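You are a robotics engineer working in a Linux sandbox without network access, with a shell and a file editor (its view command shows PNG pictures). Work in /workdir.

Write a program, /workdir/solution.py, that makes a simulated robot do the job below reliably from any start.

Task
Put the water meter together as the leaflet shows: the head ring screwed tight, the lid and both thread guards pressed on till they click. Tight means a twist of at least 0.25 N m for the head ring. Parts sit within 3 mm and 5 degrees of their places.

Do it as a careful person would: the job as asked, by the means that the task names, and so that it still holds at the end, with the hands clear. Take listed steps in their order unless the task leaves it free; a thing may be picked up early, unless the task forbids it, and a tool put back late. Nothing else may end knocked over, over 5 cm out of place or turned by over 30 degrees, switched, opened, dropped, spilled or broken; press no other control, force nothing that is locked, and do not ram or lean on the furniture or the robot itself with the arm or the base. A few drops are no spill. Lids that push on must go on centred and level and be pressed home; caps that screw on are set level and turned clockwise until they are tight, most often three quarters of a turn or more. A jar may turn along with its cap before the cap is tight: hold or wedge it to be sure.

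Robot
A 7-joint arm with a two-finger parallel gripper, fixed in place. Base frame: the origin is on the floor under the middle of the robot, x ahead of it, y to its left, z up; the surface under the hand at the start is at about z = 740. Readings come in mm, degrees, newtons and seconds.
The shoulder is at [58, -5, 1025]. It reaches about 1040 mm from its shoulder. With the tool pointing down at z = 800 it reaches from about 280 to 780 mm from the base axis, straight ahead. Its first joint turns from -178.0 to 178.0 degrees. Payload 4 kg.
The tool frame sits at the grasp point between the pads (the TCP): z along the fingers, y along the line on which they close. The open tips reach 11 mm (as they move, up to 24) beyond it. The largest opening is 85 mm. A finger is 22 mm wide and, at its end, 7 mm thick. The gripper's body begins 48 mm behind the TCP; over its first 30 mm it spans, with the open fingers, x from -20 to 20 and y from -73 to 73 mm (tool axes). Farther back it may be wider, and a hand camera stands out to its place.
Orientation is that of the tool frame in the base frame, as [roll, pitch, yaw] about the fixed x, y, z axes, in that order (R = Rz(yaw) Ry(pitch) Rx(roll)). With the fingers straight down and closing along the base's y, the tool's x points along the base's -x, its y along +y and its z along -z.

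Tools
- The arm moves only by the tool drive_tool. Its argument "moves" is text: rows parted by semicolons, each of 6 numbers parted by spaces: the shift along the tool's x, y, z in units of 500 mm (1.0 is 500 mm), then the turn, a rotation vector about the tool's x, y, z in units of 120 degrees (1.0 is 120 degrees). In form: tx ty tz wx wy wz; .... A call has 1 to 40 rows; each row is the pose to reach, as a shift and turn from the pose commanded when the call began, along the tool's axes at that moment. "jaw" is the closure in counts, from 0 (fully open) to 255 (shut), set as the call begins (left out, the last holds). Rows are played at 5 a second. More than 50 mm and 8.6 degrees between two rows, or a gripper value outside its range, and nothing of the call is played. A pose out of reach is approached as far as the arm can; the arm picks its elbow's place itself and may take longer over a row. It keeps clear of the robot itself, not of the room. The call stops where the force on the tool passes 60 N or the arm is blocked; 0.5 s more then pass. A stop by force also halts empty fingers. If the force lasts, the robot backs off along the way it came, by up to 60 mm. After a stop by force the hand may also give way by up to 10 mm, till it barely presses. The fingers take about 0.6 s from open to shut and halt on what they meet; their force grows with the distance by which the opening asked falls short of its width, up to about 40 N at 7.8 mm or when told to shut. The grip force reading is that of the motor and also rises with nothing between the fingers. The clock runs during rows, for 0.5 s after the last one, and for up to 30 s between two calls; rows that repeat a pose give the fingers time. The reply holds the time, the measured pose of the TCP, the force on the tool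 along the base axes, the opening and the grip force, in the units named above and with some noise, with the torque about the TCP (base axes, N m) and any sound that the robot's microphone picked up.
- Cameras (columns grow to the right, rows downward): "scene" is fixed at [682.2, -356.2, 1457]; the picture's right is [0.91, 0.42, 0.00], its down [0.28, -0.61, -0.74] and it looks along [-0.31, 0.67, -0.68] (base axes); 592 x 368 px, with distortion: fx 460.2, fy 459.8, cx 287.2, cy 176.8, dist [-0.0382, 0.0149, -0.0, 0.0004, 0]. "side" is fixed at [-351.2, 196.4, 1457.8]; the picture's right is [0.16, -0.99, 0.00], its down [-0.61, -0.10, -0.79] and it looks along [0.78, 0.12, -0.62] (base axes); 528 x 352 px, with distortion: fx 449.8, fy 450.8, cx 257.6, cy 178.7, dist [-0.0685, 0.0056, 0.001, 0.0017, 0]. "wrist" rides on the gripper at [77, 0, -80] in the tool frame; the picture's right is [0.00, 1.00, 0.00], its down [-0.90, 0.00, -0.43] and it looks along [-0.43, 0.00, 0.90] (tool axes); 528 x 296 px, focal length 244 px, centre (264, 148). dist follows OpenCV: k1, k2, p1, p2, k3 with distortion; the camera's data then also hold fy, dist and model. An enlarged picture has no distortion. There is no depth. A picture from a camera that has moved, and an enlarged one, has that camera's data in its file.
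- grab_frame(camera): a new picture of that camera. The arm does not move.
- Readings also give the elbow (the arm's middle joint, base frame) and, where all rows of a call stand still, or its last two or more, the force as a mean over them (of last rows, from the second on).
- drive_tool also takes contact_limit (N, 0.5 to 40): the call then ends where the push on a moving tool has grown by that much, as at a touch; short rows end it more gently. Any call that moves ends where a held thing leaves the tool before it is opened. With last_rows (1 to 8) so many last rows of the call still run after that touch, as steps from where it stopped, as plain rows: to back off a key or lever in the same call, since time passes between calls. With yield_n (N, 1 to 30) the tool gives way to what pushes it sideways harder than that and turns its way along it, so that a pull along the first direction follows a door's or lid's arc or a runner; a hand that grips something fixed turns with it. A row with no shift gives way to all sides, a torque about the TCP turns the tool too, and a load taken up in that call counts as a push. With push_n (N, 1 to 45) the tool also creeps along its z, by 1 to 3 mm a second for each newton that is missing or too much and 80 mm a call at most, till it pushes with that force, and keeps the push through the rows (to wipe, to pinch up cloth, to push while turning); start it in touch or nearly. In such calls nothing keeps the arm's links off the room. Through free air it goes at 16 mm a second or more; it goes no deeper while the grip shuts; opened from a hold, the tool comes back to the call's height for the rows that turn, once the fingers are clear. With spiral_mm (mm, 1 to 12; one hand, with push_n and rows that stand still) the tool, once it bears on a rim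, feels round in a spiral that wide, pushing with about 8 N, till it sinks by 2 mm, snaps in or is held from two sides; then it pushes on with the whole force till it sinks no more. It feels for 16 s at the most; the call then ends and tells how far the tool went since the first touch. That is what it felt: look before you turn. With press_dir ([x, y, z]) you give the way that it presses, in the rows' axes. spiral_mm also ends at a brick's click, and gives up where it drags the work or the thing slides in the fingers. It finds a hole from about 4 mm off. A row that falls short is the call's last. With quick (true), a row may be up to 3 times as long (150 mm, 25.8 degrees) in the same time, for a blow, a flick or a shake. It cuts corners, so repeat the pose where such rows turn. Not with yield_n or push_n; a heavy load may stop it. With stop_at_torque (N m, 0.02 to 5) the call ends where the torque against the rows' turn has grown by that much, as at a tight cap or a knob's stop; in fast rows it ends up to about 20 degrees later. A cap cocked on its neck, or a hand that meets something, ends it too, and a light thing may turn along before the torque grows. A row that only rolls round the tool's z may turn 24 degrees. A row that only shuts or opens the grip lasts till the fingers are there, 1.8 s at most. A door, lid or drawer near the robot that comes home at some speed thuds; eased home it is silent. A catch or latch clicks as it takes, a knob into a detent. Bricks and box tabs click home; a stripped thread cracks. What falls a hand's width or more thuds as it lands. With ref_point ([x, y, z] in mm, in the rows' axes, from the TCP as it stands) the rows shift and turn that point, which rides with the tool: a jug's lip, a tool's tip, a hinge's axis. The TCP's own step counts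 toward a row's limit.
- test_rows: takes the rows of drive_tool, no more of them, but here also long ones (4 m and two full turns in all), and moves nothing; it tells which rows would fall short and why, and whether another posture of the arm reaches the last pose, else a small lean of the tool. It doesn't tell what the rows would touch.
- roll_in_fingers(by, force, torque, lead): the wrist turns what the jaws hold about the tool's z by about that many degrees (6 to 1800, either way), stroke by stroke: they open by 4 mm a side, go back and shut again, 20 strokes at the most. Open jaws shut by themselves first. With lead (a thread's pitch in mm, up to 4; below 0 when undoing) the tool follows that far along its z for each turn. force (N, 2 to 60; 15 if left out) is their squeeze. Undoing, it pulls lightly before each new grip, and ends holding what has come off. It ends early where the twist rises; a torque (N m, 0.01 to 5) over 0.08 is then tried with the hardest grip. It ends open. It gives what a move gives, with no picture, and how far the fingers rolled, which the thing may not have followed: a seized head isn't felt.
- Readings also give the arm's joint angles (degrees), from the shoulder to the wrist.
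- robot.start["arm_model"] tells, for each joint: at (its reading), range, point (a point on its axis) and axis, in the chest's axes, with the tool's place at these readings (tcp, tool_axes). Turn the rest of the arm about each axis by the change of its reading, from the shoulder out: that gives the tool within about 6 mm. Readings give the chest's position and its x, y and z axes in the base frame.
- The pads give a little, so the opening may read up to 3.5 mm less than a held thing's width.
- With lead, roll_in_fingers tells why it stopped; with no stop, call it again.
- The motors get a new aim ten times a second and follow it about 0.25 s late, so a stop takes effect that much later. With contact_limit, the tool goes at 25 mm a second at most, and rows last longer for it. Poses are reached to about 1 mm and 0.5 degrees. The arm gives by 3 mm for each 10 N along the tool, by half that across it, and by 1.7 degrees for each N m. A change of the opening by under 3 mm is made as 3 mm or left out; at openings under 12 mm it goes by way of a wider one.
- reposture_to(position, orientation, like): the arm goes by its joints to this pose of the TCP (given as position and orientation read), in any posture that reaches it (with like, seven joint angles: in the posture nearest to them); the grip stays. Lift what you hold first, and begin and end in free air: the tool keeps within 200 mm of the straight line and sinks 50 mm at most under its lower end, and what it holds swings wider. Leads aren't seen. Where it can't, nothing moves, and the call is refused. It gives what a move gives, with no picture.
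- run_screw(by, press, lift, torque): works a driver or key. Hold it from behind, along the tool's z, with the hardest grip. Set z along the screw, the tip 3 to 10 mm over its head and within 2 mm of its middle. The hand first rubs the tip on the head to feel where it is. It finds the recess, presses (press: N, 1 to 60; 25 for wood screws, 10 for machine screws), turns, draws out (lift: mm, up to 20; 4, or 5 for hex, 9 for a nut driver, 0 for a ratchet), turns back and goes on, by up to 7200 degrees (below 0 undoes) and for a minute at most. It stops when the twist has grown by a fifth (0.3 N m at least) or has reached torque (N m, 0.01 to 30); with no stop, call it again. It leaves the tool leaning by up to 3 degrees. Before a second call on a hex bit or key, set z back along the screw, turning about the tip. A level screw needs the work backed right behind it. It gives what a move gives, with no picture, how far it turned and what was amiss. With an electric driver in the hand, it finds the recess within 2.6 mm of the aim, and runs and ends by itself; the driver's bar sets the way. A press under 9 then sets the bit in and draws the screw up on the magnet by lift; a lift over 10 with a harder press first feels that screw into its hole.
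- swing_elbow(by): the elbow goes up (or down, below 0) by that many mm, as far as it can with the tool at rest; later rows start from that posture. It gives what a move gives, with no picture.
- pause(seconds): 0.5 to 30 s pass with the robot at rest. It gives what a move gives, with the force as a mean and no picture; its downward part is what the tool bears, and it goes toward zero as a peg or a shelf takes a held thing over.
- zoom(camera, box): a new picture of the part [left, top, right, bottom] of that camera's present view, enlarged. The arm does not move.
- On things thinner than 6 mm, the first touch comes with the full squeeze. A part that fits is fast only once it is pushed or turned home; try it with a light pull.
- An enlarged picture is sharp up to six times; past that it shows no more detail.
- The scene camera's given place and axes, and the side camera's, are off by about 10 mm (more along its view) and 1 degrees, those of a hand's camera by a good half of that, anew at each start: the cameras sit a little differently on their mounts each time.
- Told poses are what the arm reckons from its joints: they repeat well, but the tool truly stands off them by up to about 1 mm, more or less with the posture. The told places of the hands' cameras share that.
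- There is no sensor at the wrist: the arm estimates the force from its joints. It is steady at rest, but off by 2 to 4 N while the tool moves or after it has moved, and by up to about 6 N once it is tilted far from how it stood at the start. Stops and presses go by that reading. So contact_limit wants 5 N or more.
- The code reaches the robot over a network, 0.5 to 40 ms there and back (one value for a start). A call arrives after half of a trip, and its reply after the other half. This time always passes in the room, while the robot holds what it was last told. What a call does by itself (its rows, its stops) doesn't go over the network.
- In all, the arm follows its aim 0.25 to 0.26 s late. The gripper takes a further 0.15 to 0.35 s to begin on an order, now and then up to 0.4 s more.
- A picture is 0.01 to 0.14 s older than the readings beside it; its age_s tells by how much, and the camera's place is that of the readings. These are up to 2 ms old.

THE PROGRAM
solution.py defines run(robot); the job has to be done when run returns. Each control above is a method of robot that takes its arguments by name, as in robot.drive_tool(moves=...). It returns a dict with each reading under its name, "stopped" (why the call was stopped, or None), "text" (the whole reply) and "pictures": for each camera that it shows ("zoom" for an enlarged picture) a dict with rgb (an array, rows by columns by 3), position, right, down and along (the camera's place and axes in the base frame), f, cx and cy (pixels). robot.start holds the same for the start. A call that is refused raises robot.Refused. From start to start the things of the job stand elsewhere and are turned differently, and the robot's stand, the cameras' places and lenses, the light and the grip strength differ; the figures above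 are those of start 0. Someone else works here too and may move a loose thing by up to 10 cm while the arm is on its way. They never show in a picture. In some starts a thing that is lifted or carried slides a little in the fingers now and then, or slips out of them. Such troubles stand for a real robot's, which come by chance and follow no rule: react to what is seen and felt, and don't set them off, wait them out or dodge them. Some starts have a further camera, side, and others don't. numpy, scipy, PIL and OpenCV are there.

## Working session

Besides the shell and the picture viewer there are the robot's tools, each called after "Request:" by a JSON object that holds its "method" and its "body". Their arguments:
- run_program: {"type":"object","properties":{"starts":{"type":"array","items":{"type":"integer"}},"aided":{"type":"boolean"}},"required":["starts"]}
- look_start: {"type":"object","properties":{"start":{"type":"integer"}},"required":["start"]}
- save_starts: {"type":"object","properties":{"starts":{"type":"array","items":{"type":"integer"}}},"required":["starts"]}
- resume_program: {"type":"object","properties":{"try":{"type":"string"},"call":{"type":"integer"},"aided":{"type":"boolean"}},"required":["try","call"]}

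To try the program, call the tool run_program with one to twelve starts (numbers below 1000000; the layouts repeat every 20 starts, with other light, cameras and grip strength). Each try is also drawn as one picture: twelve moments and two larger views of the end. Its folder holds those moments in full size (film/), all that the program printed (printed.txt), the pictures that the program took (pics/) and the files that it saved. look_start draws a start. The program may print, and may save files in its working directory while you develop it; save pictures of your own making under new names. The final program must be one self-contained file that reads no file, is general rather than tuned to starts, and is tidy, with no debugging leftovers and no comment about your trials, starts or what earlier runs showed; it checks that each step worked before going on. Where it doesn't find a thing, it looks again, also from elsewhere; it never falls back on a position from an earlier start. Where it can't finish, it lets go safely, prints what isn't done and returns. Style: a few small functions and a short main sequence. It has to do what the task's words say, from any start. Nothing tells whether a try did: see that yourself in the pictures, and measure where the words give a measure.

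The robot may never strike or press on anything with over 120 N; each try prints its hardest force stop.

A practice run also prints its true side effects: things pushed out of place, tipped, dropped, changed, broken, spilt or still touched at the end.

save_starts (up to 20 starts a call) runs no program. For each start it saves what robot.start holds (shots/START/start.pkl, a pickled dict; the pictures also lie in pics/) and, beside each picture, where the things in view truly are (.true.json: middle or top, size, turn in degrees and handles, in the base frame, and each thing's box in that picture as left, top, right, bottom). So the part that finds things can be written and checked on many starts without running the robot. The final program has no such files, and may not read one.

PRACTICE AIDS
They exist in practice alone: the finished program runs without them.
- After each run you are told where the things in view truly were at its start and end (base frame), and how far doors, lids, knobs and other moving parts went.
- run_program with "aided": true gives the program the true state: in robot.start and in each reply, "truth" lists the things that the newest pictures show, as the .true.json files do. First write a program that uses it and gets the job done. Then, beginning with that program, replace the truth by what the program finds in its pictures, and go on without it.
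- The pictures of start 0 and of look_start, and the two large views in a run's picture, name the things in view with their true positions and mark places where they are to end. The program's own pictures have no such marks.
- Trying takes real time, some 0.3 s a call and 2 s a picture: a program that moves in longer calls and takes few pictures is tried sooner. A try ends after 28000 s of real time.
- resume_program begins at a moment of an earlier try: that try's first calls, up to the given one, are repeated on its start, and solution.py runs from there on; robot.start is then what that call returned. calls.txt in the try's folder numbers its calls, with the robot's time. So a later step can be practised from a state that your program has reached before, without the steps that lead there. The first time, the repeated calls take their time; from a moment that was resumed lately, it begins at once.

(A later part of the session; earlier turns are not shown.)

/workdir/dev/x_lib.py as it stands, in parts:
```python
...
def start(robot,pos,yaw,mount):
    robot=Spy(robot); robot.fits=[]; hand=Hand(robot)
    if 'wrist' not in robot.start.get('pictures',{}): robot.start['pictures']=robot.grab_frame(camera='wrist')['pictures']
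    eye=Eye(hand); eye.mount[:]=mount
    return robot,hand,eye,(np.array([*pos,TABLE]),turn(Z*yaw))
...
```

Request:
{"method": "run_program", "body": {"starts": [5015,5136,5257,5378,5499,5620,5741,5862,5983,6104,6225,6347]}}

```text
start 5015: the program ran to its end; ended at 578 s after 364 calls; force stops 0; side effects: none; picture: runs/045_start5015/film.png
truly, at the start (base frame, mm): sieve basket middle [185.0, 468.0, 752.0], turned 7.0 degrees; measuring cup middle [246.0, 649.0, 755.0], turned -128.0 degrees; impeller middle [351.0, 442.0, 763.0], turned -20.0 degrees; bearing plate middle [303.0, 587.0, 747.0], turned 18.0 degrees; dial register middle [375.0, 559.0, 752.0], turned 70.0 degrees; seal ring middle [492.0, 301.0, 752.0], turned -48.0 degrees; head ring middle [456.0, 591.0, 771.0], turned -40.0 degrees; dial lid middle [551.0, 414.0, 746.0], turned 41.0 degrees; thread guard middle [327.0, 338.0, 756.0], turned -119.0 degrees; thread guard middle [396.0, 319.0, 756.0], turned -119.0 degrees; seal tin middle [56.0, 750.0, 748.0], turned -45.0 degrees
truly, at the end (base frame, mm): sieve basket middle [452.0, 467.0, 804.0], turned 21.0 degrees; measuring cup middle [452.0, 467.0, 810.0], turned -113.0 degrees; impeller middle [452.0, 467.0, 821.0], turned 6.0 degrees; bearing plate middle [451.0, 468.0, 828.0], turned 42.0 degrees; dial register middle [452.0, 467.0, 847.0], turned 45.0 degrees; seal ring middle [453.0, 466.0, 798.0], turned 41.0 degrees; head ring middle [452.0, 467.0, 832.0], turned -5.0 degrees; dial lid middle [452.0, 467.0, 863.0], turned 167.0 degrees; thread guard middle [410.0, 510.0, 777.0], turned 45.0 degrees; thread guard middle [495.0, 424.0, 777.0], turned -135.0 degrees; leaflet middle [645.0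, 639.0, 873.0], turned -44.0 degrees
truly, parts that move: brown mailer right inner wall turns from 90 (shut) to 0 (open) degrees: 0 at the start, 0 to 0 on the way, 0 at the end; brown mailer right wall top turns from 90 (shut) to 0 (open) degrees: 0 at the start, 0 to 0 on the way, 0 at the end; brown mailer right outer wall turns from 90 (shut) to 0 (open) degrees: -0 at the start, -0 to -0 on the way, -0 at the end; brown mailer right back ear turns from 90 (shut) to 0 (open) degrees: 0 at the start, 0 to 0 on the way, 0 at the end

start 5136: the program ran to its end; ended at 599 s after 373 calls; force stops 0; side effects: none; picture: runs/045_start5136/film.png
truly, at the start (base frame, mm): sieve basket middle [502.0, 441.0, 752.0], turned 25.0 degrees; measuring cup middle [439.0, 410.0, 755.0], turned 30.0 degrees; impeller middle [391.0, 590.0, 763.0], turned -75.0 degrees; bearing plate middle [248.0, 422.0, 747.0], turned -8.0 degrees; dial register middle [376.0, 445.0, 752.0], turned 124.0 degrees; seal ring middle [562.0, 159.0, 752.0], turned -45.0 degrees; head ring middle [619.0, 73.0, 771.0], turned -120.0 degrees; dial lid middle [682.0, 322.0, 746.0], turned 166.0 degrees; thread guard middle [334.0, 362.0, 756.0], turned -87.0 degrees; thread guard middle [379.0, 247.0, 756.0], turned -130.0 degrees; seal tin middle [127.0, 608.0, 748.0], turned -45.0 degrees
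truly, at the end (base frame, mm): sieve basket middle [523.0, 326.0, 804.0], turned 80.0 degrees; measuring cup middle [523.0, 325.0, 810.0], turned 66.0 degrees; impeller middle [523.0, 325.0, 821.0], turned -45.0 degrees; bearing plate middle [523.0, 325.0, 828.0], turned 17.0 degrees; dial register middle [524.0, 325.0, 847.0], turned 159.0 degrees; seal ring middle [524.0, 325.0, 798.0], turned 42.0 degrees; head ring middle [523.0, 325.0, 832.0], turned -35.0 degrees; dial lid middle [523.0, 325.0, 863.0], turned -130.0 degrees; thread guard middle [480.0, 368.0, 777.0], turned 46.0 degrees; thread guard middle [566.0, 283.0, 777.0], turned 46.0 degrees; leaflet middle [806.0, 453.0, 873.0], turned -37.0 degrees
truly, parts that move: brown mailer right inner wall turns from 90 (shut) to 0 (open) degrees: 0 at the start, 0 to 0 on the way, 0 at the end; brown mailer right wall top turns from 90 (shut) to 0 (open) degrees: 0 at the start, 0 to 0 on the way, 0 at the end; brown mailer right lid wing turns from 90 (shut) to 0 (open) degrees: 0 at the start, 0 to 0 on the way, 0 at the end; brown mailer right back ear turns from 90 (shut) to 0 (open) degrees: 0 at the start, 0 to 0 on the way, 0 at the end; brown mailer right outer wall turns from 90 (shut) to 0 (open) degrees: -0 at the start, -0 to -0 on the way, -0 at the end; brown mailer right front ear turns from 90 (shut) to 0 (open) degrees: -0 at the start, -0 to -0 on the way, -0 at the end

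start 5257: the program ran to its end; ended at 631 s after 390 calls; force stops 0; side effects: none; picture: runs/045_start5257/film.png
truly, at the start (base frame, mm): sieve basket middle [194.0, 428.0, 752.0], turned 146.0 degrees; measuring cup middle [282.0, 440.0, 755.0], turned 178.0 degrees; impeller middle [96.0, 420.0, 763.0], turned -99.0 degrees; bearing plate middle [348.0, 479.0, 747.0], turned 25.0 degrees; dial register middle [284.0, 660.0, 752.0], turned 152.0 degrees; seal ring middle [456.0, 195.0, 752.0], turned -45.0 degrees; head ring middle [378.0, 132.0, 771.0], turned -59.0 degrees; dial lid middle [609.0, 141.0, 746.0], turned -16.0 degrees; thread guard middle [225.0, 371.0, 756.0], turned -104.0 degrees; thread guard middle [319.0, 262.0, 756.0], turned -116.0 degrees; seal tin middle [21.0, 643.0, 748.0], turned -45.0 degrees
truly, at the end (base frame, mm): sieve basket middle [417.0, 361.0, 804.0], turned 163.0 degrees; measuring cup middle [417.0, 361.0, 810.0], turned -157.0 degrees; impeller middle [417.0, 361.0, 821.0], turned -96.0 degrees; bearing plate middle [417.0, 360.0, 828.0], turned 60.0 degrees; dial register middle [417.0, 360.0, 847.0], turned 167.0 degrees; seal ring middle [417.0, 360.0, 798.0], turned 47.0 degrees; head ring middle [417.0, 361.0, 832.0], turned -2.0 degrees; dial lid middle [417.0, 361.0, 863.0], turned 58.0 degrees; thread guard middle [374.0, 404.0, 777.0], turned -135.0 degrees; thread guard middle [460.0, 318.0, 777.0], turned 45.0 degrees; leaflet middle [588.0, 615.0, 873.0], turned -50.0 degrees
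truly, parts that move: brown mailer right inner wall turns from 90 (shut) to 0 (open) degrees: 0 at the start, 0 to 0 on the way, 0 at the end; brown mailer right wall top turns from 90 (shut) to 0 (open) degrees: 0 at the start, 0 to 0 on the way, 0 at the end; brown mailer right outer wall turns from 90 (shut) to 0 (open) degrees: -0 at the start, -0 to -0 on the way, -0 at the end; brown mailer right back ear turns from 90 (shut) to 0 (open) degrees: 0 at the start, 0 to 0 on the way, 0 at the end; brown mailer right lid wing turns from 90 (shut) to 0 (open) degrees: 0 at the start, 0 to 0 on the way, 0 at the end

start 5378: the program ran to its end; ended at 591 s after 370 calls; force stops 0; side effects: none; picture: runs/045_start5378/film.png
truly, at the start (base frame, mm): sieve basket middle [164.0, 543.0, 752.0], turned 149.0 degrees; measuring cup middle [492.0, 351.0, 755.0], turned 98.0 degrees; impeller middle [327.0, 343.0, 763.0], turned -91.0 degrees; bearing plate middle [291.0, 442.0, 747.0], turned 34.0 degrees; dial register middle [263.0, 548.0, 752.0], turned 81.0 degrees; seal ring middle [456.0, 265.0, 752.0], turned -45.0 degrees; head ring middle [353.0, 589.0, 771.0], turned 174.0 degrees; dial lid middle [588.0, 368.0, 746.0], turned 167.0 degrees; thread guard middle [251.0, 339.0, 756.0], turned -94.0 degrees; thread guard middle [351.0, 295.0, 756.0], turned -90.0 degrees
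truly, at the end (base frame, mm): sieve basket middle [417.0, 432.0, 804.0], turned 164.0 degrees; measuring cup middle [417.0, 432.0, 810.0], turned 123.0 degrees; impeller middle [417.0, 432.0, 821.0], turned -45.0 degrees; bearing plate middle [417.0, 432.0, 828.0], turned 89.0 degrees; dial register middle [417.0, 432.0, 847.0], turned 146.0 degrees; seal ring middle [417.0, 431.0, 798.0], turned 48.0 degrees; head ring middle [417.0, 431.0, 832.0], turned -161.0 degrees; dial lid middle [417.0, 431.0, 863.0], turned -138.0 degrees; thread guard middle [374.0, 474.0, 777.0], turned -149.0 degrees; thread guard middle [460.0, 389.0, 777.0], turned 45.0 degrees; leaflet middle [640.0, 608.0, 873.0], turned -51.0 degrees
truly, parts that move: brown mailer right inner wall turns from 90 (shut) to 0 (open) degrees: 0 at the start, 0 to 0 on the way, 0 at the end; brown mailer right wall top turns from 90 (shut) to 0 (open) degrees: 0 at the start, 0 to 0 on the way, 0 at the end; brown mailer right outer wall turns from 90 (shut) to 0 (open) degrees: -0 at the start, -0 to -0 on the way, -0 at the end; brown mailer right front ear turns from 90 (shut) to 0 (open) degrees: -0 at the start, -0 to -0 on the way, -0 at the end; brown mailer right back ear turns from 90 (shut) to 0 (open) degrees: 0 at the start, 0 to 0 on the way, 0 at the end

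start 5499: the program ran to its end; ended at 599 s after 371 calls; force stops 0; side effects: none; picture: runs/045_start5499/film.png
truly, at the start (base frame, mm): sieve basket middle [214.0, 374.0, 752.0], turned -99.0 degrees; measuring cup middle [303.0, 408.0, 755.0], turned -138.0 degrees; impeller middle [529.0, 466.0, 763.0], turned 149.0 degrees; bearing plate middle [361.0, 458.0, 747.0], turned -59.0 degrees; dial register middle [338.0, 568.0, 752.0], turned -51.0 degrees; seal ring middle [491.0, 230.0, 752.0], turned -45.0 degrees; head ring middle [426.0, 160.0, 771.0], turned 149.0 degrees; dial lid middle [607.0, 307.0, 746.0], turned 126.0 degrees; thread guard middle [381.0, 348.0, 756.0], turned -90.0 degrees; thread guard middle [301.0, 308.0, 756.0], turned -84.0 degrees; scrap tray middle [760.0, 18.0, 754.0], turned -45.0 degrees
truly, at the end (base frame, mm): sieve basket middle [452.0, 397.0, 804.0], turned -74.0 degrees; measuring cup middle [452.0, 397.0, 810.0], turned -102.0 degrees; impeller middle [452.0, 397.0, 821.0], turned -148.0 degrees; bearing plate middle [452.0, 397.0, 828.0], turned -54.0 degrees; dial register middle [452.0, 397.0, 847.0], turned -26.0 degrees; seal ring middle [453.0, 396.0, 798.0], turned 47.0 degrees; head ring middle [452.0, 396.0, 832.0], turned -152.0 degrees; dial lid middle [452.0, 396.0, 863.0], turned -169.0 degrees; thread guard middle [495.0, 353.0, 777.0], turned -135.0 degrees; thread guard middle [410.0, 439.0, 777.0], turned 44.0 degrees; leaflet middle [710.0, 540.0, 873.0], turned -39.0 degrees
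truly, parts that move: brown mailer right inner wall turns from 90 (shut) to 0 (open) degrees: 0 at the start, 0 to 0 on the way, 0 at the end; brown mailer right wall top turns from 90 (shut) to 0 (open) degrees: 0 at the start, 0 to 0 on the way, 0 at the end

start 5620: the program ran to its end; ended at 670 s after 422 calls; force stops 0; side effects: none; picture: runs/045_start5620/film.png
truly, at the start (base frame, mm): sieve basket middle [250.0, 366.0, 752.0], turned 73.0 degrees; measuring cup middle [326.0, 639.0, 755.0], turned -177.0 degrees; impeller middle [380.0, 243.0, 763.0], turned 166.0 degrees; bearing plate middle [356.0, 390.0, 747.0], turned 27.0 degrees; dial register middle [145.0, 442.0, 752.0], turned 141.0 degrees; seal ring middle [491.0, 159.0, 752.0], turned -45.0 degrees; head ring middle [405.0, 106.0, 771.0], turned 14.0 degrees; dial lid middle [544.0, 77.0, 746.0], turned 64.0 degrees; thread guard middle [294.0, 429.0, 756.0], turned -127.0 degrees; thread guard middle [357.0, 191.0, 756.0], turned -102.0 degrees
truly, at the end (base frame, mm): sieve basket middle [452.0, 326.0, 804.0], turned 98.0 degrees; impeller middle [453.0, 326.0, 821.0], turned -147.0 degrees; dial register middle [453.0, 326.0, 847.0], turned 156.0 degrees; seal ring middle [453.0, 325.0, 798.0], turned 79.0 degrees; head ring middle [452.0, 325.0, 832.0], turned 82.0 degrees; dial lid middle [452.0, 325.0, 863.0], turned 149.0 degrees; thread guard middle [410.0, 368.0, 777.0], turned -135.0 degrees; thread guard middle [495.0, 283.0, 777.0], turned -135.0 degrees; leaflet middle [653.0, 472.0, 873.0], turned -27.0 degrees
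truly, parts that move: brown mailer right inner wall turns from 90 (shut) to 0 (open) degrees: 0 at the start, 0 to 0 on the way, 0 at the end; brown mailer right wall top turns from 90 (shut) to 0 (open) degrees: 0 at the start, 0 to 0 on the way, 0 at the end; brown mailer right outer wall turns from 90 (shut) to 0 (open) degrees: -0 at the start, -0 to -0 on the way, -0 at the end; brown mailer right back ear turns from 90 (shut) to 0 (open) degrees: 0 at the start, 0 to 0 on the way, 0 at the end; brown mailer right lid wing turns from 90 (shut) to 0 (open) degrees: 0 at the start, 0 to 0 on the way, 0 at the end; brown mailer right front ear turns from 90 (shut) to 0 (open) degrees: -0 at the start, -0 to -0 on the way, -0 at the end

start 5741: the program ran to its end; ended at 788 s after 479 calls; force stops 0; side effects: none; picture: runs/045_start5741/film.png
truly, at the start (base frame, mm): sieve basket middle [542.0, 186.0, 752.0], turned 145.0 degrees; measuring cup middle [653.0, 506.0, 755.0], turned -168.0 degrees; impeller middle [396.0, 413.0, 763.0], turned 51.0 degrees; bearing plate middle [535.0, 642.0, 747.0], turned 161.0 degrees; dial register middle [297.0, 565.0, 752.0], turned 131.0 degrees; seal ring middle [633.0, 230.0, 752.0], turned -45.0 degrees; head ring middle [720.0, 313.0, 771.0], turned -16.0 degrees; dial lid middle [813.0, 207.0, 746.0], turned -152.0 degrees; thread guard middle [423.0, 483.0, 756.0], turned -72.0 degrees; thread guard middle [512.0, 277.0, 756.0], turned -132.0 degrees; seal tin middle [198.0, 679.0, 748.0], turned -45.0 degrees
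truly, at the end (base frame, mm): sieve basket middle [594.0, 396.0, 804.0], turned -150.0 degrees; measuring cup middle [594.0, 397.0, 810.0], turned -100.0 degrees; impeller middle [594.0, 397.0, 821.0], turned 109.0 degrees; bearing plate middle [594.0, 397.0, 828.0], turned -145.0 degrees; dial register middle [594.0, 397.0, 847.0], turned 156.0 degrees; seal ring middle [594.0, 396.0, 798.0], turned 54.0 degrees; head ring middle [594.0, 396.0, 832.0], turned -111.0 degrees; dial lid middle [594.0, 396.0, 863.0], turned -57.0 degrees; thread guard middle [551.0, 439.0, 777.0], turned -143.0 degrees; thread guard middle [637.0, 353.0, 777.0], turned 45.0 degrees; leaflet middle [855.0, 543.0, 873.0], turned -54.0 degrees
truly, parts that move: brown mailer right inner wall turns from 90 (shut) to 0 (open) degrees: 0 at the start, 0 to 0 on the way, 0 at the end; brown mailer right wall top turns from 90 (shut) to 0 (open) degrees: 0 at the start, 0 to 0 on the way, 0 at the end; brown mailer right outer wall turns from 90 (shut) to 0 (open) degrees: -0 at the start, -0 to -0 on the way, -0 at the end; brown mailer right front ear turns from 90 (shut) to 0 (open) degrees: -0 at the start, -0 to -0 on the way, -0 at the end; brown mailer right back ear turns from 90 (shut) to 0 (open) degrees: 0 at the start, 0 to 0 on the way, 0 at the end

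start 5862: the program ran to its end; ended at 790 s after 462 calls; force stops 0; side effects: none; picture: runs/045_start5862/film.png
truly, at the start (base frame, mm): sieve basket middle [511.0, 333.0, 752.0], turned -75.0 degrees; measuring cup middle [341.0, 244.0, 755.0], turned -157.0 degrees; impeller middle [525.0, 214.0, 763.0], turned 178.0 degrees; bearing plate middle [442.0, 333.0, 747.0], turned -64.0 degrees; dial register middle [563.0, -101.0, 752.0], turned -58.0 degrees; seal ring middle [410.0, -85.0, 752.0], turned -90.0 degrees; head ring middle [633.0, -16.0, 771.0], turned 159.0 degrees; dial lid middle [289.0, -49.0, 746.0], turned 127.0 degrees; thread guard middle [441.0, -11.0, 756.0], turned -125.0 degrees; thread guard middle [381.0, 83.0, 756.0], turned -147.0 degrees; seal tin middle [420.0, 540.0, 748.0], turned -90.0 degrees
truly, at the end (base frame, mm): sieve basket middle [500.0, 60.0, 804.0], turned -36.0 degrees; measuring cup middle [499.0, 60.0, 810.0], turned -158.0 degrees; impeller middle [499.0, 61.0, 821.0], turned -141.0 degrees; bearing plate middle [499.0, 61.0, 828.0], turned -55.0 degrees; dial register middle [500.0, 60.0, 847.0], turned 1.0 degrees; seal ring middle [499.0, 60.0, 798.0], turned -112.0 degrees; head ring middle [500.0, 60.0, 832.0], turned -158.0 degrees; dial lid middle [500.0, 60.0, 863.0], turned -144.0 degrees; thread guard middle [500.0, -1.0, 777.0], turned -178.0 degrees; thread guard middle [500.0, 120.0, 777.0], turned -180.0 degrees; leaflet middle [804.0, 48.0, 873.0], turned -91.0 degrees
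truly, parts that move: brown mailer right inner wall turns from 90 (shut) to 0 (open) degrees: 0 at the start, 0 to 0 on the way, 0 at the end; brown mailer right wall top turns from 90 (shut) to 0 (open) degrees: 0 at the start, 0 to 0 on the way, 0 at the end; brown mailer right back ear turns from 90 (shut) to 0 (open) degrees: 0 at the start, 0 to 0 on the way, 0 at the end; brown mailer right outer wall turns from 90 (shut) to 0 (open) degrees: -0 at the start, -0 to -0 on the way, -0 at the end; brown mailer right front ear turns from 90 (shut) to 0 (open) degrees: -0 at the start, -0 to -0 on the way, -0 at the end

start 5983: the program ran to its end; ended at 721 s after 444 calls; force stops 0; side effects: none; picture: runs/045_start5983/film.png
truly, at the start (base frame, mm): sieve basket middle [473.0, 576.0, 752.0], turned -42.0 degrees; measuring cup middle [282.0, 346.0, 755.0], turned -150.0 degrees; impeller middle [340.0, 219.0, 763.0], turned -178.0 degrees; bearing plate middle [388.0, 396.0, 747.0], turned 54.0 degrees; dial register middle [392.0, 518.0, 752.0], turned 8.0 degrees; seal ring middle [527.0, 195.0, 752.0], turned -45.0 degrees; head ring middle [619.0, 257.0, 771.0], turned 176.0 degrees; dial lid middle [746.0, 138.0, 746.0], turned 175.0 degrees; thread guard middle [385.0, 292.0, 756.0], turned -94.0 degrees; thread guard middle [544.0, 287.0, 756.0], turned -126.0 degrees; scrap tray middle [795.0, -18.0, 754.0], turned -45.0 degrees
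truly, at the end (base frame, mm): sieve basket middle [488.0, 361.0, 804.0], turned -167.0 degrees; dial register middle [488.0, 361.0, 847.0], turned -20.0 degrees; seal ring middle [488.0, 361.0, 798.0], turned 53.0 degrees; head ring middle [488.0, 361.0, 832.0], turned -120.0 degrees; dial lid middle [488.0, 361.0, 863.0], turned -110.0 degrees; thread guard middle [531.0, 318.0, 777.0], turned 45.0 degrees; thread guard middle [445.0, 404.0, 777.0], turned -134.0 degrees; leaflet middle [724.0, 445.0, 873.0], turned -40.0 degrees

start 6104: the program ran to its end; ended at 821 s after 496 calls; force stops 1, the hardest at 60 N; side effects: none; picture: runs/045_start6104/film.png
truly, at the start (base frame, mm): sieve basket middle [318.0, 531.0, 752.0], turned -51.0 degrees; measuring cup middle [576.0, 289.0, 755.0], turned 48.0 degrees; impeller middle [536.0, 508.0, 763.0], turned 9.0 degrees; bearing plate middle [382.0, 473.0, 747.0], turned 83.0 degrees; dial register middle [261.0, 302.0, 752.0], turned 19.0 degrees; seal ring middle [527.0, 195.0, 752.0], turned -45.0 degrees; head ring middle [451.0, 536.0, 771.0], turned -24.0 degrees; dial lid middle [761.0, 180.0, 746.0], turned -9.0 degrees; thread guard middle [337.0, 289.0, 756.0], turned -105.0 degrees; thread guard middle [444.0, 167.0, 756.0], turned -86.0 degrees; leaflet middle [769.0, 491.0, 873.0], turned -50.0 degrees
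truly, at the end (base frame, mm): sieve basket middle [488.0, 361.0, 804.0], turned -25.0 degrees; measuring cup middle [488.0, 361.0, 810.0], turned 104.0 degrees; impeller middle [488.0, 362.0, 821.0], turned 7.0 degrees; bearing plate middle [487.0, 361.0, 828.0], turned 127.0 degrees; dial register middle [488.0, 361.0, 847.0], turned 44.0 degrees; seal ring middle [487.0, 360.0, 798.0], turned 44.0 degrees; head ring middle [488.0, 361.0, 832.0], turned 11.0 degrees; dial lid middle [488.0, 361.0, 863.0], turned 137.0 degrees; thread guard middle [445.0, 404.0, 777.0], turned 45.0 degrees; thread guard middle [531.0, 318.0, 777.0], turned 50.0 degrees; leaflet middle [769.0, 491.0, 873.0], turned -50.0 degrees
truly, parts that move: brown mailer right inner wall turns from 90 (shut) to 0 (open) degrees: 0 at the start, 0 to 0 on the way, 0 at the end; brown mailer right wall top turns from 90 (shut) to 0 (open) degrees: 0 at the start, 0 to 0 on the way, 0 at the end; brown mailer right outer wall turns from 90 (shut) to 0 (open) degrees: -0 at the start, -0 to -0 on the way, -0 at the end; brown mailer right back ear turns from 90 (shut) to 0 (open) degrees: 0 at the start, 0 to 0 on the way, 0 at the end; brown mailer right lid wing turns from 90 (shut) to 0 (open) degrees: 0 at the start, 0 to 0 on the way, 0 at the end

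start 6225: the program ran to its end; ended at 745 s after 440 calls; force stops 0; side effects: none; picture: runs/045_start6225/film.png
truly, at the start (base frame, mm): sieve basket middle [422.0, -80.0, 752.0], turned -92.0 degrees; measuring cup middle [404.0, 42.0, 755.0], turned -139.0 degrees; impeller middle [353.0, 143.0, 763.0], turned -79.0 degrees; bearing plate middle [317.0, -91.0, 747.0], turned 141.0 degrees; dial register middle [549.0, -238.0, 752.0], turned -106.0 degrees; seal ring middle [410.0, -234.0, 752.0], turned -90.0 degrees; head ring middle [515.0, 24.0, 771.0], turned -36.0 degrees; dial lid middle [388.0, -373.0, 746.0], turned -150.0 degrees; thread guard middle [336.0, -22.0, 756.0], turned -162.0 degrees; thread guard middle [460.0, -172.0, 756.0], turned -139.0 degrees; leaflet middle [788.0, -147.0, 873.0], turned -83.0 degrees
truly, at the end (base frame, mm): sieve basket middle [500.0, -90.0, 804.0], turned -2.0 degrees; measuring cup middle [500.0, -89.0, 810.0], turned -98.0 degrees; impeller middle [500.0, -90.0, 821.0], turned -37.0 degrees; bearing plate middle [500.0, -89.0, 828.0], turned -159.0 degrees; dial register middle [500.0, -90.0, 847.0], turned -35.0 degrees; seal ring middle [500.0, -90.0, 798.0], turned -4.0 degrees; head ring middle [500.0, -90.0, 832.0], turned 6.0 degrees; dial lid middle [500.0, -90.0, 863.0], turned -60.0 degrees; thread guard middle [500.0, -30.0, 777.0], turned 179.0 degrees; thread guard middle [500.0, -151.0, 777.0], turned 1.0 degrees; leaflet middle [788.0, -147.0, 873.0], turned -83.0 degrees
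truly, parts that move: brown mailer right inner wall turns from 90 (shut) to 0 (open) degrees: 0 at the start, 0 to 0 on the way, 0 at the end; brown mailer right wall top turns from 90 (shut) to 0 (open) degrees: 0 at the start, 0 to 0 on the way, 0 at the end; brown mailer right outer wall turns from 90 (shut) to 0 (open) degrees: -0 at the start, -0 to -0 on the way, -0 at the end; brown mailer right front ear turns from 90 (shut) to 0 (open) degrees: -0 at the start, -0 to -0 on the way, -0 at the end

start 6347: the program ran to its end; ended at 610 s after 399 calls; force stops 0; side effects: none; picture: runs/045_start6347/film.png
truly, at the start (base frame, mm): sieve basket middle [498.0, 380.0, 752.0], turned 115.0 degrees; measuring cup middle [342.0, 749.0, 755.0], turned -62.0 degrees; impeller middle [303.0, 421.0, 763.0], turned 12.0 degrees; bearing plate middle [223.0, 562.0, 747.0], turned 15.0 degrees; dial register middle [368.0, 602.0, 752.0], turned -133.0 degrees; seal ring middle [456.0, 265.0, 752.0], turned -45.0 degrees; head ring middle [277.0, 229.0, 771.0], turned -31.0 degrees; dial lid middle [611.0, 274.0, 746.0], turned 168.0 degrees; thread guard middle [248.0, 384.0, 756.0], turned -137.0 degrees; thread guard middle [417.0, 307.0, 756.0], turned -97.0 degrees
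truly, at the end (base frame, mm): sieve basket middle [417.0, 432.0, 804.0], turned 91.0 degrees; measuring cup middle [417.0, 432.0, 810.0], turned -16.0 degrees; impeller middle [417.0, 431.0, 821.0], turned 59.0 degrees; bearing plate middle [417.0, 432.0, 828.0], turned 30.0 degrees; dial register middle [417.0, 431.0, 847.0], turned -108.0 degrees; seal ring middle [418.0, 431.0, 798.0], turned 41.0 degrees; head ring middle [417.0, 431.0, 832.0], turned 16.0 degrees; dial lid middle [417.0, 431.0, 863.0], turned -127.0 degrees; thread guard middle [374.0, 474.0, 777.0], turned -135.0 degrees; thread guard middle [460.0, 388.0, 777.0], turned -135.0 degrees; leaflet middle [661.0, 555.0, 873.0], turned -43.0 degrees
truly, parts that move: brown mailer right inner wall turns from 90 (shut) to 0 (open) degrees: 0 at the start, 0 to 0 on the way, 0 at the end; brown mailer right lid wing turns from 90 (shut) to 0 (open) degrees: 0 at the start, 0 to 0 on the way, 0 at the end; brown mailer right outer wall turns from 90 (shut) to 0 (open) degrees: -0 at the start, -0 to -0 on the way, -0 at the end
```

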